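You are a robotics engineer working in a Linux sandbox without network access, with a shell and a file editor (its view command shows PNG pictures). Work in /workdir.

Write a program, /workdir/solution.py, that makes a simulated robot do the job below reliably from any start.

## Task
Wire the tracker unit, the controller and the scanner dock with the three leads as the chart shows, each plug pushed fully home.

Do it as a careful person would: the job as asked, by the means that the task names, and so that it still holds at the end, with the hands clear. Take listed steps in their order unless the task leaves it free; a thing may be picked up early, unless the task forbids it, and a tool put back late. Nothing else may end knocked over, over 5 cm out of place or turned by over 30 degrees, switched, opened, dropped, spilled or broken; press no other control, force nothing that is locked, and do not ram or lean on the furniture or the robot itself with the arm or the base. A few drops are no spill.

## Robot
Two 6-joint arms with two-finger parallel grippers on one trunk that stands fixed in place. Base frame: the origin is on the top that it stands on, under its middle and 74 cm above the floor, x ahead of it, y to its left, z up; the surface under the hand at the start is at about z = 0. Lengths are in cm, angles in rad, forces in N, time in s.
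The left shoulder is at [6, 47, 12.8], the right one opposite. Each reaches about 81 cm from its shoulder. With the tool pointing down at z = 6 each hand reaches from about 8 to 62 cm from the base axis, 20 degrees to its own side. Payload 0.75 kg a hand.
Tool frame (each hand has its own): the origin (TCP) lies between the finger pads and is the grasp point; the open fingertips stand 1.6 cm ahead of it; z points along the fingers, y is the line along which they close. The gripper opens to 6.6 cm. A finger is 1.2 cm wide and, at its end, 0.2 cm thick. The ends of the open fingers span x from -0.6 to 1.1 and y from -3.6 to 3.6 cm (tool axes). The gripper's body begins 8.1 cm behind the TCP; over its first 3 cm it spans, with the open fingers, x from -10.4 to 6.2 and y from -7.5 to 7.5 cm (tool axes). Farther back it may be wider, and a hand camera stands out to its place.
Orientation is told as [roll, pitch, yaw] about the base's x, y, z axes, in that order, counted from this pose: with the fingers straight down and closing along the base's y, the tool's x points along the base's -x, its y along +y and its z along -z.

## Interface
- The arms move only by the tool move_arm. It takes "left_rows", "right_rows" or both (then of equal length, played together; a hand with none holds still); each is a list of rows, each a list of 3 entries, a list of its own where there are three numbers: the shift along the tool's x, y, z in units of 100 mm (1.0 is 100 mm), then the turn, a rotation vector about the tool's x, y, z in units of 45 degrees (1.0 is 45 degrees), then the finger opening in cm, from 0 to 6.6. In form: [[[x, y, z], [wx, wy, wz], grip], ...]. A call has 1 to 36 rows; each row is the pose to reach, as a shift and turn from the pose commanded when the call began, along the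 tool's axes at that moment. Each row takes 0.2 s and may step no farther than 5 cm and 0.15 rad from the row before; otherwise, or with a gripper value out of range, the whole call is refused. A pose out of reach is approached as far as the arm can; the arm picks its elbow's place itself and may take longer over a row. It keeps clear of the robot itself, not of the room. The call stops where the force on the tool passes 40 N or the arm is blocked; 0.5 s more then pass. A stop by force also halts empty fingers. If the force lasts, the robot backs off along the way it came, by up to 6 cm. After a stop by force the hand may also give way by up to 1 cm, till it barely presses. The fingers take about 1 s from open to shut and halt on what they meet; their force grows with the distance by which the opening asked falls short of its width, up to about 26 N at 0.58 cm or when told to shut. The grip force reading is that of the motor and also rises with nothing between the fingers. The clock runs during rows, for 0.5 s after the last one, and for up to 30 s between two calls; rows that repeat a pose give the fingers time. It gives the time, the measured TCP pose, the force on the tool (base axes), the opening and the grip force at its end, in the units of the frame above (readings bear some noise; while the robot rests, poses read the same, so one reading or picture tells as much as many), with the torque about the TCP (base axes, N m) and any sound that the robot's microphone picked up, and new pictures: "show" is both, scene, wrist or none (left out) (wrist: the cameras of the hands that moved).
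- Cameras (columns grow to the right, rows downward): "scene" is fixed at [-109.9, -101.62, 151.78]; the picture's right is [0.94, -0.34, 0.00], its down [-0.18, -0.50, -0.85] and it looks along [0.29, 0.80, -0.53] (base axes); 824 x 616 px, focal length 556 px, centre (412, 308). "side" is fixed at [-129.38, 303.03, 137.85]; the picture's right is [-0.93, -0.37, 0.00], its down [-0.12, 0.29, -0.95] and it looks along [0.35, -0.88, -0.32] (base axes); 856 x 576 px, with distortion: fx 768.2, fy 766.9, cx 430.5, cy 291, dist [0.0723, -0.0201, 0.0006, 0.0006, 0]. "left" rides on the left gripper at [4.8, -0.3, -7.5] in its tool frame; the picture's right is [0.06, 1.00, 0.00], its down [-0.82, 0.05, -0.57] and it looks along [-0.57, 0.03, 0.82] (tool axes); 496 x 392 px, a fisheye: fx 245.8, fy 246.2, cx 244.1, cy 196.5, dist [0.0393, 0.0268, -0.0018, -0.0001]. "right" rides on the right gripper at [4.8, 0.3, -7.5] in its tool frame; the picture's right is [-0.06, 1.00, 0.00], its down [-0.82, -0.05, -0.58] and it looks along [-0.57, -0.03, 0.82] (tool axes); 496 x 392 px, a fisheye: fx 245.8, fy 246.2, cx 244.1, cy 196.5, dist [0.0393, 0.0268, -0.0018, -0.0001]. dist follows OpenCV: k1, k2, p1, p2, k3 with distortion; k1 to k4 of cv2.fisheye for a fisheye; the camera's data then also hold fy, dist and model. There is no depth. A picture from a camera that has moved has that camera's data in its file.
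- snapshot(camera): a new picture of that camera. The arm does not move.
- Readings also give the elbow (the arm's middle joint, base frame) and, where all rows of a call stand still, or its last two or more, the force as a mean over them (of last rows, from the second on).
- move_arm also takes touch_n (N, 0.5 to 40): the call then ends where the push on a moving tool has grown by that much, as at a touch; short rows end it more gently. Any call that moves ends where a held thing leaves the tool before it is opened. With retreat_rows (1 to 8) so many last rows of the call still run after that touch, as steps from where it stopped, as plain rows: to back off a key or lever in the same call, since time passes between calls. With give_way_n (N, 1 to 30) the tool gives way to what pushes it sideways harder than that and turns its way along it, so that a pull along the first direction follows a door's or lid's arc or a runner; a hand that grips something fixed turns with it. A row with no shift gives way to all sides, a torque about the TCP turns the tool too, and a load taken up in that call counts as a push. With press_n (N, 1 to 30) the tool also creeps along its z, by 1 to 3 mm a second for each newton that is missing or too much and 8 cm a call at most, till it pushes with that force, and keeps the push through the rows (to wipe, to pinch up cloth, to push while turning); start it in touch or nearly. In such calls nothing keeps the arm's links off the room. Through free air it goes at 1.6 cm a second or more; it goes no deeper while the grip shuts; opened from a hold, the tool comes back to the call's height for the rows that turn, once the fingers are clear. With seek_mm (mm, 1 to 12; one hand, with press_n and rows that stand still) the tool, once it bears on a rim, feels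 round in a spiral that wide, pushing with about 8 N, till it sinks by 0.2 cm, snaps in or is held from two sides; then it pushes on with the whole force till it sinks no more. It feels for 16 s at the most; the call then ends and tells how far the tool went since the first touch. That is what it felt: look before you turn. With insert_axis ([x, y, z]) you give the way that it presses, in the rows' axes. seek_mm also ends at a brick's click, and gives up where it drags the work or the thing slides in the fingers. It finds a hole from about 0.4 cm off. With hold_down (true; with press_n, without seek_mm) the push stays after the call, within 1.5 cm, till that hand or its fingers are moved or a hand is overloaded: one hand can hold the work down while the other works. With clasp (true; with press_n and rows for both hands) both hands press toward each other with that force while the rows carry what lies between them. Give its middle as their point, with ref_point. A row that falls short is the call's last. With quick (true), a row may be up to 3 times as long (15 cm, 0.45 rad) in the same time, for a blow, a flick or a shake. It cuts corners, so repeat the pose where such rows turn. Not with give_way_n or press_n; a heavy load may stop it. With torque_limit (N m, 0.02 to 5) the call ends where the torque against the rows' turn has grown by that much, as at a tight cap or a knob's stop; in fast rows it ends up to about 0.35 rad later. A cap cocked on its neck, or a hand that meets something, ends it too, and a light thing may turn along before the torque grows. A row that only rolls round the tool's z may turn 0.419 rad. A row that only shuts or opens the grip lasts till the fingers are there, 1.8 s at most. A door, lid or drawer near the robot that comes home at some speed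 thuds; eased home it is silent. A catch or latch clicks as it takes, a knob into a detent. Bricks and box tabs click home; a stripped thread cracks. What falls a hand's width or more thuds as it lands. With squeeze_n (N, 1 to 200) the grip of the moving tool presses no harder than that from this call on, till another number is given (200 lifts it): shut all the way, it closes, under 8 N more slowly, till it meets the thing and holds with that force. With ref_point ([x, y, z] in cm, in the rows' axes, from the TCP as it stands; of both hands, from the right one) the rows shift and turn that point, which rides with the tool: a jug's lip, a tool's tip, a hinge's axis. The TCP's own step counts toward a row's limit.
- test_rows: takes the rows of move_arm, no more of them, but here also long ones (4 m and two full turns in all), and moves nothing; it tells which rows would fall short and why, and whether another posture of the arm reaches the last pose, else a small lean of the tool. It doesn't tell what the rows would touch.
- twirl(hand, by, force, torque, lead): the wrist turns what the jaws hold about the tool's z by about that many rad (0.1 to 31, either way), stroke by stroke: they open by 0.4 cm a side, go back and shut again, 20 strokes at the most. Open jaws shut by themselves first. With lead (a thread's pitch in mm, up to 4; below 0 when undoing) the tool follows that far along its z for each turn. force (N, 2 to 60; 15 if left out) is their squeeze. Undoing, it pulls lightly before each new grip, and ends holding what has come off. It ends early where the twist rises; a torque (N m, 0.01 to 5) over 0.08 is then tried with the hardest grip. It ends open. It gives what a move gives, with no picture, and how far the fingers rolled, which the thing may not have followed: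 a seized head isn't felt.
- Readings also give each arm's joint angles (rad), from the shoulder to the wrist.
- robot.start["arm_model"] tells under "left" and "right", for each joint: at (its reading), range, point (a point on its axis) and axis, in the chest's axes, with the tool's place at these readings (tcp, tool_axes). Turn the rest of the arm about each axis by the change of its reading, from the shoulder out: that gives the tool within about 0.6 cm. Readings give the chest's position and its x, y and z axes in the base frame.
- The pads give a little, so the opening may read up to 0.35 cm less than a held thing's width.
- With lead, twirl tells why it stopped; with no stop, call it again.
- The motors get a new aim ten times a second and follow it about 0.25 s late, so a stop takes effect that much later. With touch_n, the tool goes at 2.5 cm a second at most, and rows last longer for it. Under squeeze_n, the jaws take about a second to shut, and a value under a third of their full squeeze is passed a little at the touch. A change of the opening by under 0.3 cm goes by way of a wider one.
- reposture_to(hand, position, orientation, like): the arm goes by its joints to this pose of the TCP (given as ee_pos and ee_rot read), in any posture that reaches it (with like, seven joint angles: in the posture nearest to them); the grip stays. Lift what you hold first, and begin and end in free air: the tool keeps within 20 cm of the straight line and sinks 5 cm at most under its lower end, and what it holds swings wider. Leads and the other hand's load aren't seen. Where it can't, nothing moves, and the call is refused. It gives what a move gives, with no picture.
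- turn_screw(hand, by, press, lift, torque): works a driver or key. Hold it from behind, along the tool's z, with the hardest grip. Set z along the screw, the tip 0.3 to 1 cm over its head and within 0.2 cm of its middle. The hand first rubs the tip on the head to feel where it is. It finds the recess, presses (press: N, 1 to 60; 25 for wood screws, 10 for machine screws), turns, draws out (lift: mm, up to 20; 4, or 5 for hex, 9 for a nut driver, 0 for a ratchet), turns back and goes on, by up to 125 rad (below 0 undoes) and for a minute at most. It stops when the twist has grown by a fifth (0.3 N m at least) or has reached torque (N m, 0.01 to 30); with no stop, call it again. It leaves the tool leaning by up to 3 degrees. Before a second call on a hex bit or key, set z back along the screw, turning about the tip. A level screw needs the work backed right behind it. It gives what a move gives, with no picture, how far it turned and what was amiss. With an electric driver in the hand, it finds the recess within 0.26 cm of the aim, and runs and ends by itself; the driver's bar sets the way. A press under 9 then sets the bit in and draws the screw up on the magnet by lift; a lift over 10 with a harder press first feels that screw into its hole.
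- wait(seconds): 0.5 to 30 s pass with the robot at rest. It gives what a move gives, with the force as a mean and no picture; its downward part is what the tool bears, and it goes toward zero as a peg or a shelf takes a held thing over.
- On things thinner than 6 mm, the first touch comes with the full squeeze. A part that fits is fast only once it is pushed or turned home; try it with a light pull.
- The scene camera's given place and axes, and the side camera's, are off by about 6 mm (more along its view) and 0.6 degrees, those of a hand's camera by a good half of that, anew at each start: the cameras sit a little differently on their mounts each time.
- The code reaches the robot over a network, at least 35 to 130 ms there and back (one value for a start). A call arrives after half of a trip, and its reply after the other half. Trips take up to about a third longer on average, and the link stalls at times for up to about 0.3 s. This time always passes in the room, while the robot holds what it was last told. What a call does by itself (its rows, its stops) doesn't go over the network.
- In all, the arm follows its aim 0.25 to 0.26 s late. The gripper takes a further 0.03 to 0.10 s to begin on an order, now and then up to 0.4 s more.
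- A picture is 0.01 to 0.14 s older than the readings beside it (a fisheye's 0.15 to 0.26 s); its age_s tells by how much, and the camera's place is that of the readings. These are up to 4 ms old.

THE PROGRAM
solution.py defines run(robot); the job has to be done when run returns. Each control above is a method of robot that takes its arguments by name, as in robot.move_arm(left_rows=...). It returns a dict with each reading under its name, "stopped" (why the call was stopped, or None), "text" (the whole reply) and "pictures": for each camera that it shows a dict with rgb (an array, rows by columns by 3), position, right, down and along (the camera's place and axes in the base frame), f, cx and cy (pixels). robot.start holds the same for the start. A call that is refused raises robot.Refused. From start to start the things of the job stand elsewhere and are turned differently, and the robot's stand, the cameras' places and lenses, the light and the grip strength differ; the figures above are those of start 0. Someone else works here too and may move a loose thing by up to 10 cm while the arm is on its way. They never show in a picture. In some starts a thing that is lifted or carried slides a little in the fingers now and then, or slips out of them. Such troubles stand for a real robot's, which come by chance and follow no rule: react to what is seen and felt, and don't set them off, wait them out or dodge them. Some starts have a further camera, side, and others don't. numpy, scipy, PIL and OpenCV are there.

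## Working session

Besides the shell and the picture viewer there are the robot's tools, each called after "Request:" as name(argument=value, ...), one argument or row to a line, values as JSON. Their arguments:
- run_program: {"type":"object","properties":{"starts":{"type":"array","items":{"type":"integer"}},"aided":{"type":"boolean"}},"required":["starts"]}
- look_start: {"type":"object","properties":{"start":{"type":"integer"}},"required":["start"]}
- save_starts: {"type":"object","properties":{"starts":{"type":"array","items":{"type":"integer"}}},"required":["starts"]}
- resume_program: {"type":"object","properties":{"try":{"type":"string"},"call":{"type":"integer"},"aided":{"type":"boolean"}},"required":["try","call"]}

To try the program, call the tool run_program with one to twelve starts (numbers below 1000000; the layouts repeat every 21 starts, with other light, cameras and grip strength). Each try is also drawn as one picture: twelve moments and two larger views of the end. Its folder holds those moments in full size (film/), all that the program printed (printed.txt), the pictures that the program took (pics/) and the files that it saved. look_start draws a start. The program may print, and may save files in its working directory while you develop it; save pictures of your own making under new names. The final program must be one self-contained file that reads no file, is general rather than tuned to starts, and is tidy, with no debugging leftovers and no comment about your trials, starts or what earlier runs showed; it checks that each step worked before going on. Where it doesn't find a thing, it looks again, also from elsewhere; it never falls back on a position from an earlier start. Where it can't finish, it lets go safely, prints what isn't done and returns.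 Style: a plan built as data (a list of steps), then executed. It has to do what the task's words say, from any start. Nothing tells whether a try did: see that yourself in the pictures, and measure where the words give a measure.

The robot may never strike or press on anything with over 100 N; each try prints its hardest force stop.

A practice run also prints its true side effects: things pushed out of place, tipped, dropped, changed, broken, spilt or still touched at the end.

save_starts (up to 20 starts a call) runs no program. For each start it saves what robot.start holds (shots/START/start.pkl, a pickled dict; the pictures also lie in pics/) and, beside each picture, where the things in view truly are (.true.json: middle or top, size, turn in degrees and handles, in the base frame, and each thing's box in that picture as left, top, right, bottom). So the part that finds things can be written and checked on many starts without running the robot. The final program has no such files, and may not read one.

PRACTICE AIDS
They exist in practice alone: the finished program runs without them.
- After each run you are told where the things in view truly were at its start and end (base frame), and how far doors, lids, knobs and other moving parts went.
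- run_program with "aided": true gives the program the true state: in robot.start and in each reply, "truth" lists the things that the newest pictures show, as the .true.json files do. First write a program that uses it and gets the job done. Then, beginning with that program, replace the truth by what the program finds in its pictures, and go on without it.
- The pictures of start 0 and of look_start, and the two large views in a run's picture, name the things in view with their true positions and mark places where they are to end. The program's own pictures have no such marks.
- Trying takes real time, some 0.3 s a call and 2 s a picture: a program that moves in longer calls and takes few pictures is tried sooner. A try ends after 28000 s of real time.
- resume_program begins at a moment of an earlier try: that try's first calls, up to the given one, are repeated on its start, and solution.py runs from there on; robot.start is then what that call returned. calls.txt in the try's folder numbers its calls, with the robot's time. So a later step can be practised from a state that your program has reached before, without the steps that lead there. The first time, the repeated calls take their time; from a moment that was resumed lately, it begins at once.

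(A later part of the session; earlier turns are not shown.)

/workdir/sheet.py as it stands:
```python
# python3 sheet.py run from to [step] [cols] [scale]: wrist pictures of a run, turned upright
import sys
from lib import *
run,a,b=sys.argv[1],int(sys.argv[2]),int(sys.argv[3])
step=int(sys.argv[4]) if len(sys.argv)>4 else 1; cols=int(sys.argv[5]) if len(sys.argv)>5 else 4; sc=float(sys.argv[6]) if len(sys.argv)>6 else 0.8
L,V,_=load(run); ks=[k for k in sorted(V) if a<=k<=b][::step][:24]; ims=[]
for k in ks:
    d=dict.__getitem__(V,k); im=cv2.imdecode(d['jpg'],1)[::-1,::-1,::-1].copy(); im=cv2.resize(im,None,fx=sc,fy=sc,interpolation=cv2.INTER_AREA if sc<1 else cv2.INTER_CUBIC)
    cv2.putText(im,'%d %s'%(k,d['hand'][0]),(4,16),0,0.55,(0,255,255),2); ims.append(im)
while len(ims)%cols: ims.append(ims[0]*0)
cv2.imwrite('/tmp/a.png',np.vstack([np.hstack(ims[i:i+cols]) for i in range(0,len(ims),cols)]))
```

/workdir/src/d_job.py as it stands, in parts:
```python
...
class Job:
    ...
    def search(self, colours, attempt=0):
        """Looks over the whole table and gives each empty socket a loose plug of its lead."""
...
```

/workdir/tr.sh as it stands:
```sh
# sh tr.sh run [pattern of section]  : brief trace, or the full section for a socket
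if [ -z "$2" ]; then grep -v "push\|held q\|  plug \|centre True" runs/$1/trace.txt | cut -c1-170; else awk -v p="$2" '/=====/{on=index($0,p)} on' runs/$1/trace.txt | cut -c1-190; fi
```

```bash
cd /workdir; for a in "125 DATA" "131 SYNC"; do set -- $a; echo "#### $a"; sh tr.sh 037_start$1 $2 | grep -v "  plug " | head -75 | cut -c1-175; done
```

```text
#### 125 DATA
 132 ===== connect DATA () {} t=215
 137  grasp (0.8,) left [ 18.88  31.27   1.66   0.15 -17.52 -25.2 ] along -2.1 open 4.9 room 1.3 None
 151   centre True [21.11 31.08  0.7   0.   -1.46 -1.73] q 0.97 off [-0.01 -0.   -0.11 -0.16 -0.56  0.16] F [-0.96  0.   -2.62]
 152   pinch 1.71 [ 19.01  31.17   1.97   0.45 -17.96 -24.84] [-0.72 -0.4  -0.92]
 154   held q 0.99 loc 0 pad [-2.73  0.    0.14] rot [0.24 3.18] tip [-5.71 -2.35 -3.15] [ -0.48 -21.74] F [ 0.    0.23 -3.52] 1.71
 157   held q 1.00 loc 85 pad [-2.72  0.01  0.14] rot [-0.42  2.87] tip [-1.92  0.08 -0.07] [ 0.12 -0.76] F [-0.22 -0.78  1.03] 1.71
 159   held q 1.00 loc 75 pad [-2.72  0.01  0.14] rot [-0.31  2.93] tip [-1.31  0.07 -0.03] [0.16 0.26] F [-0.35 -0.23 -1.42] 1.71
 159 ===== let_go DATA <run_path>.Trouble: the plug has shifted in the fingers
 171   laid [ 15.42  26.25  14.     0.21 -16.99  -2.82] [ 0.38  0.12 -2.44]
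 364 ===== connect DATA () {} t=545
 367   short None q 0.00 loc 113 [-10.   -6.   -4.2   0.    0.    0. ]
 372  grasp (0.8,) left [ 16.68  26.64   1.58   0.   -19.05  -0.22] along -1.7 open 4.0 room 2.8 None
 382   centre True [18.54 26.61  0.74  0.   -0.36 -0.35] q 1.00 off [-0.06  0.03 -0.08  0.23 -0.03  0.43] F [ 0.71 -0.48  1.78]
 383   pinch 1.68 [ 16.83  26.68   1.93   0.04 -17.41  -0.7 ] [0.41 1.   2.39]
 385   held q 1.00 loc 0 pad [-1.68 -0.    0.07] rot [-0.57  0.19] tip [-8.58 -5.36 -2.88] [-1.1   0.05] F [-0.35  0.23 -3.22] 1.68
 388   held q 1.00 loc 81 pad [-1.65 -0.    0.02] rot [-0.68  0.16] tip [-2.16 -0.29 -0.11] [ 0.31 -0.55] F [ 0.05 -0.72  1.9 ] 1.68
 390   held q 1.00 loc 48 pad [-1.65 -0.01  0.03] rot [-0.41  0.35] tip [-1.06  0.04  0.05] [0.46 0.29] F [ 1.17 -1.95 -0.33] 1.68
 392   held q 0.99 loc 51 pad [-1.65 -0.01  0.03] rot [-0.27  0.36] tip [-0.75  0.09 -0.01] [ 0.44 -0.09] F [-0.99  0.83 -0.76] 1.68
 392  push [0.3 1.5] [[0. 0.]]
 394   held q 0.90 loc 37 pad [-1.63  0.    0.02] rot [-1.76 -0.02] tip [ 0.37 -0.3  -0.14] [-0.64 -0.1 ] F [-1.46 -0.04 -2.06] 1.68
 394  push [0.67 4.  ] [[-0.15 -0.14]]
 396   held q 0.91 loc 36 pad [-1.62  0.    0.01] rot [-2.25 -0.03] tip [ 0.65 -0.33 -0.15] [-0.32 -0.43] F [-3.7  -0.88 -4.57] 1.68
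 396  push [0.95 4.3 ] [[-0.15 -0.14]]
 398   held q 0.91 loc 34 pad [-1.62  0.    0.01] rot [-2.21 -0.07] tip [ 0.79  0.1  -0.15] [-0.46  0.1 ] F [-7.09 -0.37  1.26] 1.68
 398  push [1.09 7.3 ] [[-0.15 -0.14]]
 400   held q 0.99 loc 32 pad [-1.61  0.   -0.  ] rot [-3.42 -0.13] tip [ 0.92  0.09 -0.15] [-1.33  0.01] F [-9.44  1.59  0.07] 1.68
 400  push [ 1.2 10.3] [[-0.15 -0.14]]
 402   held q 0.97 loc 32 pad [-1.59  0.   -0.01] rot [-4.19 -0.06] tip [ 1.01  0.1  -0.12] [-2.19 -0.01] F [-11.38   1.77  -2.45] 1.68
 402  push [ 1.2 13.3] [[-0.15 -0.14]]
 403    SOUND snap
 404   held q 0.96 loc 32 pad [-1.59  0.   -0.02] rot [-4.11 -0.09] tip [ 1.2  0.1 -0.1] [-2.36  0.2 ] F [-11.59   1.98  -2.63] 1.68
 404  push [ 1.2 16. ] [[-0.15 -0.14]]
 406   held q 0.98 loc 30 pad [-1.59  0.   -0.02] rot [-4.14 -0.15] tip [ 1.33  0.13 -0.14] [-2.18  0.26] F [-12.4    0.97  -5.12] 1.68
 406  push [ 1.2 19. ] [[-0.15 -0.14]]
 408   held q 0.98 loc 30 pad [-1.59  0.   -0.02] rot [-3.99 -0.17] tip [ 1.32  0.11 -0.13] [-2.06  0.27] F [-17.09   1.64  -2.81] 1.68
 408  push [1.32 0.  ] [[-0.15 -0.14]]
 410   held q 0.98 loc 29 pad [-1.58  0.   -0.02] rot [-3.89 -0.12] tip [ 1.31  0.1  -0.13] [-1.94  0.15] F [ 0.37  2.   -3.2 ] 1.68
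 412   short 0.03 q 0.96 loc 48 [ 0.04  0.   -0.11  0.21 -1.56  0.38]
 413 ===== clear DATA
 415   from foot 9.72 loc 49
 458 ===== check DATA
 460   short 0.11 q 0.99 loc 104 [-0.09 -0.03 -0.03 -0.36  0.47  2.54]
#### 131 SYNC
 187 ===== connect SYNC () {} t=290
 192  grasp (0.8,) left [20.13 51.8   1.31  0.   29.07 -0.2 ] along -2.7 open 4.0 room 1.7 [16.2  28.42 57.97]
 204   centre True [21.53 52.35  0.99  0.   -2.    1.2 ] q 0.99 off [-0.01 -0.02 -0.05 -0.21  0.06 -0.17] F [ 3.22 -0.15 -0.92]
 205   pinch 1.46 [19.6  52.32  1.82  0.23 26.59  1.47] [ 1.95 -0.28 -0.4 ]
 216   laid [13.98 27.23 14.04  0.86 28.24 58.62] [ 0.3   1.1  -2.51]
 221  grasp (0.8,) left [ 15.05  27.46   1.86  -0.19 -16.76 -19.15] along -2.1 open 4.9 room 1.4 None
 232   centre True [17.41 27.48  0.66  0.   -1.03  3.88] q 1.00 off [ 0.05  0.08 -0.02  0.65 -0.32  0.3 ] F [ 0.79 -0.62  2.18]
 233   pinch 1.53 [ 15.18  27.38   1.78  -0.05 -18.11 -19.12] [0.14 0.47 2.53]
 235   held q 0.98 loc 0 pad [-2.48  0.01 -0.01] rot [-0.29  2.46] tip [ -7.72 -14.69  -2.92] [ -1.44 -16.83] F [-0.66 -0.21 -3.23] 1.53
 238   held q 0.92 loc 41 pad [-2.79 -0.   -0.04] rot [20.56 -1.15] tip [-2.03 -0.21 -2.29] [21.78 -3.48] F [ 0.23 -0.84  1.55] 1.46
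 239     left hand out of reach, approached as far as the arm can: ro ... arm can: row 4 (row 4: the arm would meet the robot's body; short by 0.1 cm and 0.087 rad)
 240   held q 0.96 loc 39 pad [-2.65  0.   -0.09] rot [21.16 -1.03] tip [-1.14 -0.68 -0.11] [ 5.26 -0.33] F [2.8 0.5 1.4] 1.46
 240 ===== let_go SYNC <run_path>.Trouble: the plug has shifted in the fingers
 241     left hand out of reach, approached as far as the arm can: ro ... e arm can: row 1 (row 1: the arm would meet the robot's body; short by 0.7 cm and 0.0 rad)
 242     left hand out of reach, approached as far as the arm can: ro ... arm can: row 1 (row 1: the arm would meet the robot's body; short by 0.7 cm and 0.017 rad)
 243     left hand out of reach, approached as far as the arm can: ro ... arm can: row 1 (row 1: the arm would meet the robot's body; short by 1.2 cm and 0.017 rad)
 244     left hand out of reach, approached as far as the arm can: ro ... arm can: row 1 (row 1: the arm would meet the robot's body; short by 1.5 cm and 0.017 rad)
 245     left hand out of reach, approached as far as the arm can: ro ... arm can: row 1 (row 1: the arm would meet the robot's body; short by 1.9 cm and 0.017 rad)
 348 ===== connect SYNC () {} t=502
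 351   short None q 0.00 loc 69 [-4.13 -0.67  0.16 -1.69  5.26 -0.33]
 355  grasp (0.8,) left [ 24.21  40.35   2.06  -2.02 -15.09  14.21] along -0.7 open 6.6 room 0.6 [22.2  28.49 29.32]
 366   centre True [24.73 40.99  0.84 -0.   -0.13 55.99] q 0.98 off [ 0.07  0.13 -0.    0.75 -0.38  0.24] F [ 0.93 -1.01  1.31]
 367   pinch 1.6 [ 24.21  40.32   1.96  -0.7  -16.74  13.18] [ 1.03 -0.86  1.58]
 378   laid [ 21.44  28.43  14.12  -0.71 -17.26  29.95] [ 0.13  0.71 -2.5 ]
 382  grasp (0.8,) left [ 20.91  27.08   2.12   0.   -10.19  33.78] along -1.7 open 4.0 room 6.3 None
 392   centre True [22.28 27.94  0.78  0.    8.59 34.15] q 1.00 off [-0.03 -0.01  0.06 -0.14 -0.23  0.14] F [-1.82  2.28  0.66]
 393   pinch 1.49 [21.09 27.05  2.14  0.13 -8.48 33.92] [-2.36  2.6   0.52]
 395   held q 1.00 loc 33 pad [-1.64  0.01 -0.07] rot [ 0.41 -0.17] tip [ -3.47 -10.91  -3.36] [ 9.33 33.41] F [ 0.16  0.69 -3.3 ] 1.49
 398   held q 1.00 loc 40 pad [-1.64  0.01 -0.07] rot [0.24 0.21] tip [-2.03 -0.17  0.08] [-0.09 -0.02] F [ 0.89 -0.81  1.43] 1.49
 400   held q 0.99 loc 35 pad [-1.64  0.01 -0.07] rot [0.38 0.24] tip [-1.24  0.2  -0.1 ] [0.63 0.26] F [-0.61 -0.33 -0.9 ] 1.49
 402   held q 1.00 loc 31 pad [-1.64  0.01 -0.06] rot [0.34 0.27] tip [-0.67  0.05 -0.02] [0.16 0.28] F [-0.14 -0.58 -1.12] 1.49
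 402  push [0.3 1.5] [[0.   0.08]]
 404   held q 0.96 loc 24 pad [-1.65  0.   -0.06] rot [-0.78  0.58] tip [ 0.36 -0.02  0.14] [-1.31  0.5 ] F [-0.76  0.25 -0.86] 1.48
 404  push [0.66 4.  ] [[-0.02  0.14]]
 406   held q 0.92 loc 21 pad [-1.65  0.   -0.05] rot [-0.87  0.61] tip [0.66 0.02 0.17] [-0.25  0.43] F [ 1.51  0.65 -4.42] 1.48
 406  push [0.96 4.3 ] [[-0.02  0.14]]
 408   held q 1.00 loc 21 pad [-1.64  0.   -0.07] rot [-0.44  0.68] tip [ 0.95 -0.05  0.15] [ 0.43 -0.19] F [-3.26 -0.04 -2.94] 1.45
 408  push [1.25 4.6 ] [[-0.02  0.14]]
 410   held q 0.92 loc 22 pad [-1.62  0.   -0.08] rot [-1.52  0.21] tip [ 1.33 -0.05  0.13] [-0.9  -0.48] F [-0.6  -1.62 -3.7 ] 1.45
 410  push [1.63 4.9 ] [[-0.02  0.14]]
 412   held q 0.90 loc 24 pad [-1.61  0.   -0.09] rot [-2.25  0.06] tip [ 1.61 -0.06  0.12] [-1.18 -0.55] F [-2.25  0.24 -4.33] 1.45
 412  push [1.91 5.2 ] [[-0.02  0.14]]
 414   held q 0.93 loc 24 pad [-1.59  0.   -0.11] rot [-2.81  0.23] tip [ 1.66 -0.06  0.13] [-1.56 -0.33] F [-6.6  -0.73 -2.8 ] 1.45
 414  push [1.96 8.2 ] [[-0.02  0.14]]
 416   held q 0.94 loc 23 pad [-1.6  0.  -0.1] rot [-3.65  0.41] tip [ 1.69 -0.06  0.18] [-2.41  0.18] F [-9.41  1.19 -1.89] 1.45
 416  push [ 1.99 11.2 ] [[-0.02  0.14]]
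 418   held q 0.92 loc 26 pad [-1.59  0.   -0.11] rot [-2.51  0.53] tip [ 1.86 -0.06  0.11] [-1.31 -0.05] F [-11.63  -0.5   -1.2 ] 1.45
 418  push [ 2.16 11.5 ] [[-0.02  0.14]]
 420   held q 0.92 loc 26 pad [-1.57  0.01 -0.13] rot [-3.54  0.23] tip [ 1.89 -0.08  0.16] [-2.14 -0.25] F [-16.07  -0.29   0.03] 1.45
 420  push [ 2.19 14.5 ] [[-0.02  0.14]]
 422   held q 0.88 loc 25 pad [-1.54  0.01 -0.12] rot [-0.73 -0.04] tip [ 2.31 -0.01  0.15] [-0.24 -0.37] F [-9.85 -1.36 -5.67] 1.45
 422  push [ 2.61 14.8 ] [[-0.02  0.14]]
 423    SOUND snap
 424   held q 0.96 loc 27 pad [-1.51  0.01 -0.13] rot [-0.18  0.2 ] tip [ 2.88 -0.03  0.09] [ 0.55 -0.4 ] F [-7.07 -0.46 -8.51] 1.45
 424  push [ 3. 16.] [[-0.02  0.14]]
 426   held q 0.91 loc 26 pad [-1.5   0.01 -0.13] rot [-1.54  0.36] tip [2.89 0.   0.13] [-0.32 -0.15] F [-16.59  -0.18  -3.51] 1.45
 426  push [2.89 0.  ] [[-0.02  0.14]]
 428   held q 0.92 loc 27 pad [-1.5   0.   -0.14] rot [-1.64  0.43] tip [ 2.88 -0.    0.13] [-0.85  0.21] F [ 0.51  1.16 -1.04] 1.45
 430   short 0.04 q 1.00 loc 46 [-0.08  0.    0.06 -0.15 -0.5  -0.07]
 433 ===== clear SYNC
 435   from foot -0.99 loc 29
 438  PULL contact [12.39 39.27  0.8 ]
 438  TOW () left [  8.45  31.48   1.97   0.   -17.19  74.97] along 0.0 open 4.0 room 2.3 [   8.77   25.59 -105.03]
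 448   pinch 0.34 [  8.2   31.55   1.92   0.06 -17.45  74.84] [ 0.11  0.42 -0.46]
 458   laid [  8.73  25.45  14.     0.26 -16.67  75.37] [-0.42  0.33 -2.46]
 460   from foot -0.38 loc 47
 463  PULL contact [12.27 38.43  0.8 ]
 463  TOW () left [  9.    32.16   1.92   0.   -31.51  72.22] along 0.0 open 4.0 room 2.3 [ 9.73 27.04 72.22]
 472   pinch 0.35 [  9.03  32.08   2.01  -0.26 -31.37  72.45] [-0.42 -0.55 -0.14]
 481   laid [  8.72  26.13  13.96   0.56 -29.59  71.33] [-0.22  0.5  -2.28]
 483   from foot 0.30 loc 47
 496 ===== check SYNC
 498   short 0.03 q 1.00 loc 60 [-0.08 -0.01  0.07  0.27  0.34  0.6 ]
```

View /workdir/runs/037_start125/film.png

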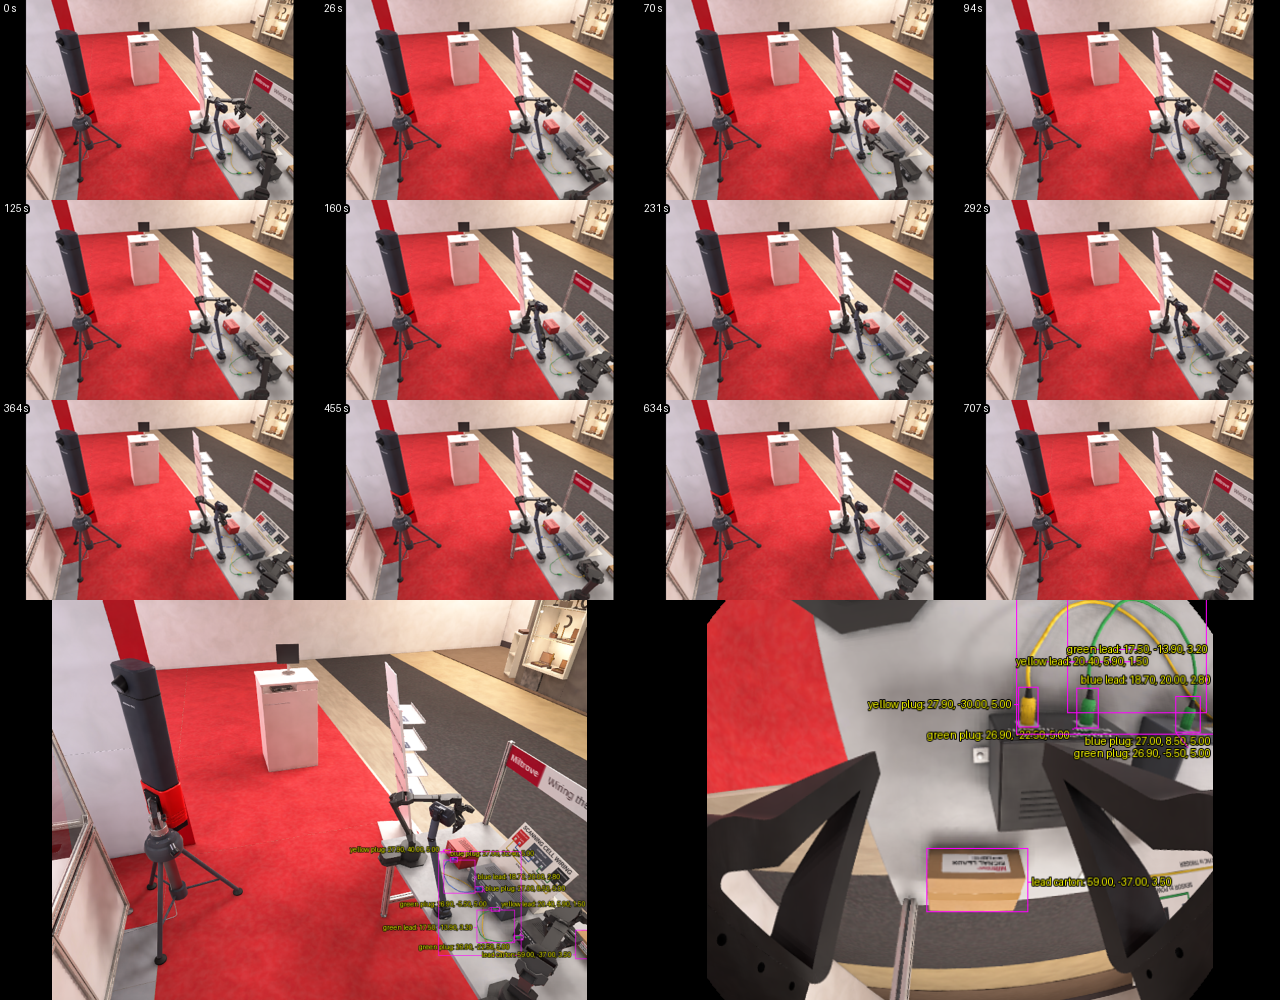

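```bash
cd /workdir && cat > /tmp/g.py <<'E'
import re,glob,numpy as np,collections
R=collections.defaultdict(list)
for f in sorted(glob.glob('/workdir/runs/0[23]*/trace.txt')):
    if f.split('/')[3]<'026': continue
    g=None;pin=False
    for l in open(f):
        if '===== connect' in l: name=l.split()[3]; g=None
        if ' grasp (' in l:
            g=None
            if l.strip().endswith('None'):
                m=re.search(r'along (\S+) open (\S+)',l); g=(float(m[1]),float(m[2]))
        if 'centre True' in l: c=np.array(re.search(r'\[([^\]]*)\]',l)[1].split(),float)
        if ' pinch ' in l: pin=True; t=np.array(re.search(r'\[([^\]]*)\]',l)[1].split(),float)
        if 'held q' in l and pin and g:
            pad=np.array(re.search(r'\[([^\]]*)\]',l)[1].split(),float); pin=False
            sk=round(((t[5]-c[5]+180)%360-180)/23)
            R[(g[0],abs(sk),'usb' if name in('DATA','CAMERA') else 'round')].append(pad[0]); g=None
for k in sorted(R): print(k,len(R[k]),np.round(np.percentile(R[k],[0,25,50,75,100]),2))
E
python3 /tmp/g.py; for a in "136 DATA" "137 SENSOR"; do set -- $a; echo "#### $a"; sh tr.sh 037_start$1 $2 | grep -v "  plug " | head -36 | cut -c1-175; done; grep -A3 "check SYNC" runs/037_start125/trace.txt; python3 sheet.py 037_start125 405 473 1 4 0.7
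```

```text
(-2.1, 0, 'round') 2 [-2.08 -2.04 -2.01 -1.98 -1.94]
(-2.1, 1, 'round') 5 [-2.54 -2.53 -2.48 -2.43 -2.33]
(-2.1, 1, 'usb') 5 [-2.73 -2.63 -2.5  -2.48 -2.38]
(-1.7, 0, 'round') 239 [-1.92 -1.74 -1.69 -1.65 -1.36]
(-1.7, 0, 'usb') 130 [-1.94 -1.75 -1.69 -1.64 -1.51]
(-1.7, 1, 'round') 4 [-2.02 -1.85 -1.75 -1.71 -1.71]
(-1.7, 1, 'usb') 9 [-1.94 -1.91 -1.76 -1.69 -1.45]
(-1.4, 0, 'round') 20 [-1.58 -1.4  -1.38 -1.27 -1.18]
(-1.4, 0, 'usb') 2 [-1.41 -1.4  -1.38 -1.37 -1.36]
(-1.4, 1, 'round') 22 [-1.59 -1.43 -1.39 -1.32 -1.23]
(-1.4, 1, 'usb') 1 [-1.28 -1.28 -1.28 -1.28 -1.28]
#### 136 DATA
 313 ===== connect DATA () {} t=490
 333  grasp (0.8,) left [ 10.61  31.18   1.65  -1.54 -34.5   58.01] along -2.7 open 3.7 room 2.8 [19.2  28.95 28.76]
 343   centre True [13.46 33.05  0.64  0.    0.72 33.5 ] q 0.98 off [ 0.02 -0.12 -0.   -0.16  0.67 -0.56] F [ 0.52 -2.98 -1.35]
 344   pinch 1.72 [ 10.92  31.41   1.83  -0.17 -31.01  57.11] [-0.27 -2.99 -0.51]
 353   laid [ 16.34  27.55  14.02  -0.38 -31.2   28.49] [ 0.35 -0.39 -2.32]
 358  grasp (0.8,) left [ 17.81  28.39   1.75   0.   -17.87   8.83] along -1.7 open 4.0 room 2.1 None
 369   centre True [19.73 28.77  0.68  0.    1.62  8.78] q 1.00 off [ 0.06  0.06 -0.05 -0.06 -0.24  0.26] F [-0.52 -0.18  1.61]
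 370   pinch 1.69 [ 17.94  28.47   1.83   0.26 -15.24   8.09] [-0.19  0.04  1.07]
 372   held q 1.00 loc 38 pad [-1.77 -0.   -0.05] rot [-0.52  0.69] tip [-8.32 -4.1  -3.07] [0.68 8.46] F [ 0.73  0.05 -2.83] 1.69
 375   held q 1.00 loc 84 pad [-1.72 -0.01  0.31] rot [-19.63   0.81] tip [-2.1  -0.02  0.57] [-18.9    0.27] F [ 0.15 -0.58  1.34] 1.71
 377   held q 1.00 loc 51 pad [-1.72 -0.01  0.31] rot [-19.71   0.71] tip [-1.   -0.21  0.1 ] [-0.86  0.5 ] F [-1.41  0.07 -0.19] 1.71
 377 ===== let_go DATA <run_path>.Trouble: the plug has shifted in the fingers
 389   laid [21.86 29.27 13.89  0.55  2.36 -0.29] [ 0.04 -0.04 -2.35]
 390 ===== connect DATA () {} t=576
 392   short None q 0.00 loc 141 [-6.  -4.  -4.2  0.   0.   0. ]
 397  grasp (0.8,) left [ 21.32  29.02   1.67  -0.   -18.41  -2.82] along -1.7 open 4.0 room 3.3 None
 411   centre True [23.19 28.91  0.72  0.   -0.7  -2.79] q 0.99 off [ 0.01 -0.08 -0.07 -0.11 -0.26 -0.16] F [ 1.92 -2.8  -0.94]
 412   pinch 1.68 [ 21.38  29.02   1.99   0.08 -17.97  -2.92] [ 2.36 -2.65 -0.25]
 414   held q 1.00 loc 22 pad [-1.74 -0.    0.11] rot [0.09 0.05] tip [-4.76 -4.37 -3.06] [-0.86 -3.57] F [ 0.23  0.22 -3.09] 1.68
 417   held q 1.00 loc 82 pad [-1.73 -0.    0.1 ] rot [-0.03  0.05] tip [-1.91 -0.05 -0.19] [ 0.23 -0.45] F [ 0.07 -0.91  1.58] 1.71
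 419   held q 1.00 loc 70 pad [-1.73 -0.01  0.11] rot [0.13 0.13] tip [-1.32 -0.04 -0.15] [0.19 0.3 ] F [-0.86  0.12 -0.22] 1.71
 421   held q 1.00 loc 58 pad [-1.74 -0.    0.11] rot [0.15 0.11] tip [-0.84 -0.06  0.07] [-0.02 -0.43] F [-0.15 -0.34 -0.88] 1.71
 421  push [0.3 1.5] [[0. 0.]]
 423   held q 1.00 loc 44 pad [-1.73 -0.    0.1 ] rot [-1.59  0.16] tip [ 0.13  0.07 -0.02] [-1.67  0.16] F [-0.74 -0.88 -5.09] 1.71
 423  push [0.3 4.5] [[0. 0.]]
 425   held q 1.00 loc 42 pad [-1.72 -0.    0.09] rot [-1.4   0.21] tip [ 0.34 -0.    0.01] [-1.84  0.38] F [-1.19 -1.32 -5.92] 1.71
 425  push [0.64 4.  ] [[-0.    0.01]]
 427   held q 1.00 loc 41 pad [-1.72 -0.    0.09] rot [-1.59  0.08] tip [ 0.57  0.06 -0.02] [-0.31 -0.22] F [-2.07 -1.94 -6.96] 1.71
 427  push [0.87 4.3 ] [[-0.    0.01]]
 429   held q 1.00 loc 40 pad [-1.71 -0.    0.08] rot [-2.31  0.18] tip [ 0.68  0.09 -0.04] [-0.61 -0.15] F [-7.71  1.79  2.15] 1.71
 429  push [0.98 7.3 ] [[-0.    0.01]]
 431   held q 1.00 loc 38 pad [-1.7  -0.    0.07] rot [-2.49  0.14] tip [ 0.82  0.13 -0.09] [-0.37  0.18] F [-9.2  -0.06 -3.04] 1.71
 431  push [ 1.12 10.3 ] [[-0.    0.01]]
 433   held q 1.00 loc 38 pad [-1.7  -0.    0.08] rot [-2.18  0.15] tip [ 1.05  0.12 -0.09] [-0.66  0.92] F [-7.26 -1.7  -4.85] 1.71
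 433  push [ 1.2 10.6] [[-0.    0.01]]
 434    SOUND snap
#### 137 SENSOR
  30 ===== connect SENSOR () {} t=60
  35  grasp (0.8,) right [ 13.91   2.22   1.76   0.   -14.47   2.47] along -1.7 open 4.0 room 2.7 None
  58   centre True [15.75  2.4   0.2  -0.   -0.58  2.26] q 0.99 off [-0.09  0.1   0.22 -0.13  0.35  0.04] F [0.02 2.01 1.06]
  59   pinch 1.47 [ 14.11   2.17   1.07   0.13 -18.11   2.18] [-0.23  2.49  1.34]
  61   held q 0.97 loc 100 pad [-1.61 -0.   -0.28] rot [ 0.29 -0.03] tip [-12.23   7.72  -3.51] [0.3  2.83] F [-0.18  0.51 -2.61] 1.47
  64   held q 0.99 loc 92 pad [-1.59 -0.01 -0.31] rot [-0.03 -0.09] tip [-0.95  0.68  0.75] [3.44 0.1 ] F [0.51 0.55 1.16] 1.47
  66   held q 0.95 loc 88 pad [-1.59 -0.01 -0.31] rot [0. 0.] tip [-1.22 -0.27 -0.24] [ 1.2 -1.1] F [ 0.12  0.28 -0.83] 1.47
  68   held q 1.00 loc 90 pad [-1.59 -0.01 -0.31] rot [ 0.23 -0.03] tip [-0.75 -0.17 -0.03] [ 0.07 -0.45] F [-0.78 -1.63 -0.92] 1.47
  70   held q 1.00 loc 89 pad [-1.59 -0.01 -0.3 ] rot [0.31 0.08] tip [-0.52 -0.11 -0.08] [ 0.02 -0.  ] F [ 0.05  0.24 -0.83] 1.47
  72   held q 0.99 loc 93 pad [-1.59 -0.01 -0.31] rot [0.28 0.03] tip [-0.65 -0.01  0.13] [-0.11 -0.11] F [-0.65 -1.99 -0.86] 1.47
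  72  push [0.3 1.5] [[0.   0.08]]
  74   held q 0.98 loc 88 pad [-1.55 -0.01 -0.34] rot [0.45 0.04] tip [ 0.41 -0.13  0.01] [-0.3   0.06] F [-0.4   1.16 -0.8 ] 1.47
  74  push [0.71 4.  ] [[-0.13  0.01]]
  76   held q 0.96 loc 87 pad [-1.54 -0.01 -0.35] rot [ 0.46 -0.01] tip [ 0.41 -0.14  0.  ] [0.16 0.31] F [-5.   -0.62 -1.61] 1.47
  76  push [0.71 7.  ] [[-0.13  0.01]]
  78   held q 0.95 loc 90 pad [-1.55 -0.01 -0.34] rot [0.48 0.02] tip [ 0.43 -0.04  0.17] [0.37 0.04] F [-9.03  0.07  1.73] 1.47
  78  push [ 0.73 10.  ] [[-0.13  0.01]]
  80   held q 0.92 loc 86 pad [-1.54 -0.   -0.36] rot [-2.78  0.26] tip [ 0.44 -0.01  0.13] [-2.72  0.28] F [-12.42  -2.28  -0.65] 1.46
  80  push [ 0.74 13.  ] [[-0.13  0.01]]
  82   held q 0.98 loc 88 pad [-1.54  0.   -0.37] rot [-2.94 -0.01] tip [ 0.44 -0.02  0.15] [-2.58  0.04] F [-16.81  -3.08  -1.6 ] 1.46
  82  push [ 0.74 16.  ] [[-0.13  0.01]]
  84   held q 0.99 loc 88 pad [-1.51 -0.   -0.36] rot [-1.94  0.04] tip [ 0.44 -0.01  0.14] [-1.35 -0.16] F [-20.08  -3.66  -2.48] 1.46
  84  push [ 0.74 19.  ] [[-0.13  0.01]]
  86   held q 1.00 loc 85 pad [-1.46 -0.   -0.35] rot [-1.53 -0.06] tip [ 0.44 -0.02  0.13] [-1.1  -0.68] F [-23.19  -2.26   0.85] 1.46
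  86  push [ 0.74 22.  ] [[-0.13  0.01]]
  88   held q 1.00 loc 115 pad [-0.97 -0.   -0.36] rot [-1.08 -0.18] tip [-0.02 -0.59  0.51] [-2.72 -1.25] F [-23.86  -3.08   1.  ] 1.46
  88  push [-0.02  0.  ] [[-0.13  0.01]]
  90   held q 1.00 loc 106 pad [-0.99 -0.   -0.34] rot [-1.56 -0.28] tip [-0.24 -0.31  0.23] [-2.76 -0.47] F [-1.21 -2.27 -0.48] 1.46
  90 ===== let_go SENSOR <run_path>.Trouble: the plug does not go in
 103   laid [ 19.34  -5.78  13.65  -0.53 -15.3    0.87] [ 0.    0.64 -2.26]
 445 ===== connect SENSOR () {} t=652
 448   short None q 0.00 loc 200 [-8.   0.  -4.2  0.   0.   0. ]
 452  grasp (0.8,) right [ 18.98  -5.14   1.66   0.   -14.46 -15.14] along -1.7 open 4.0 room 5.5 None
 464   centre True [ 20.8   -5.68   0.76   0.    -0.7  -14.74] q 1.00 off [ 0.02  0.08 -0.13  0.17 -0.66  0.42] F [-1.03 -4.97  0.32]
 465   pinch 1.48 [ 19.07  -5.32   2.03  -0.46 -17.18 -15.  ] [-0.95 -4.49  0.24]
 467   held q 0.97 loc 39 pad [-1.72 -0.    0.11] rot [-0.58  0.05] tip [-7.26 -0.42 -3.5 ] [ -1.78 -15.45] F [-0.25  0.07 -3.04] 1.48
 461 ===== check SYNC
 463   short 0.1 q 1.00 loc 51 [-0.1  -0.01 -0.   -0.18  2.19 -0.34]
 464 ===== check TRIGGER
 467   short 0.05 q 1.00 loc 62 [-0.11  0.    0.09 -0.41  0.62 -0.23]
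```

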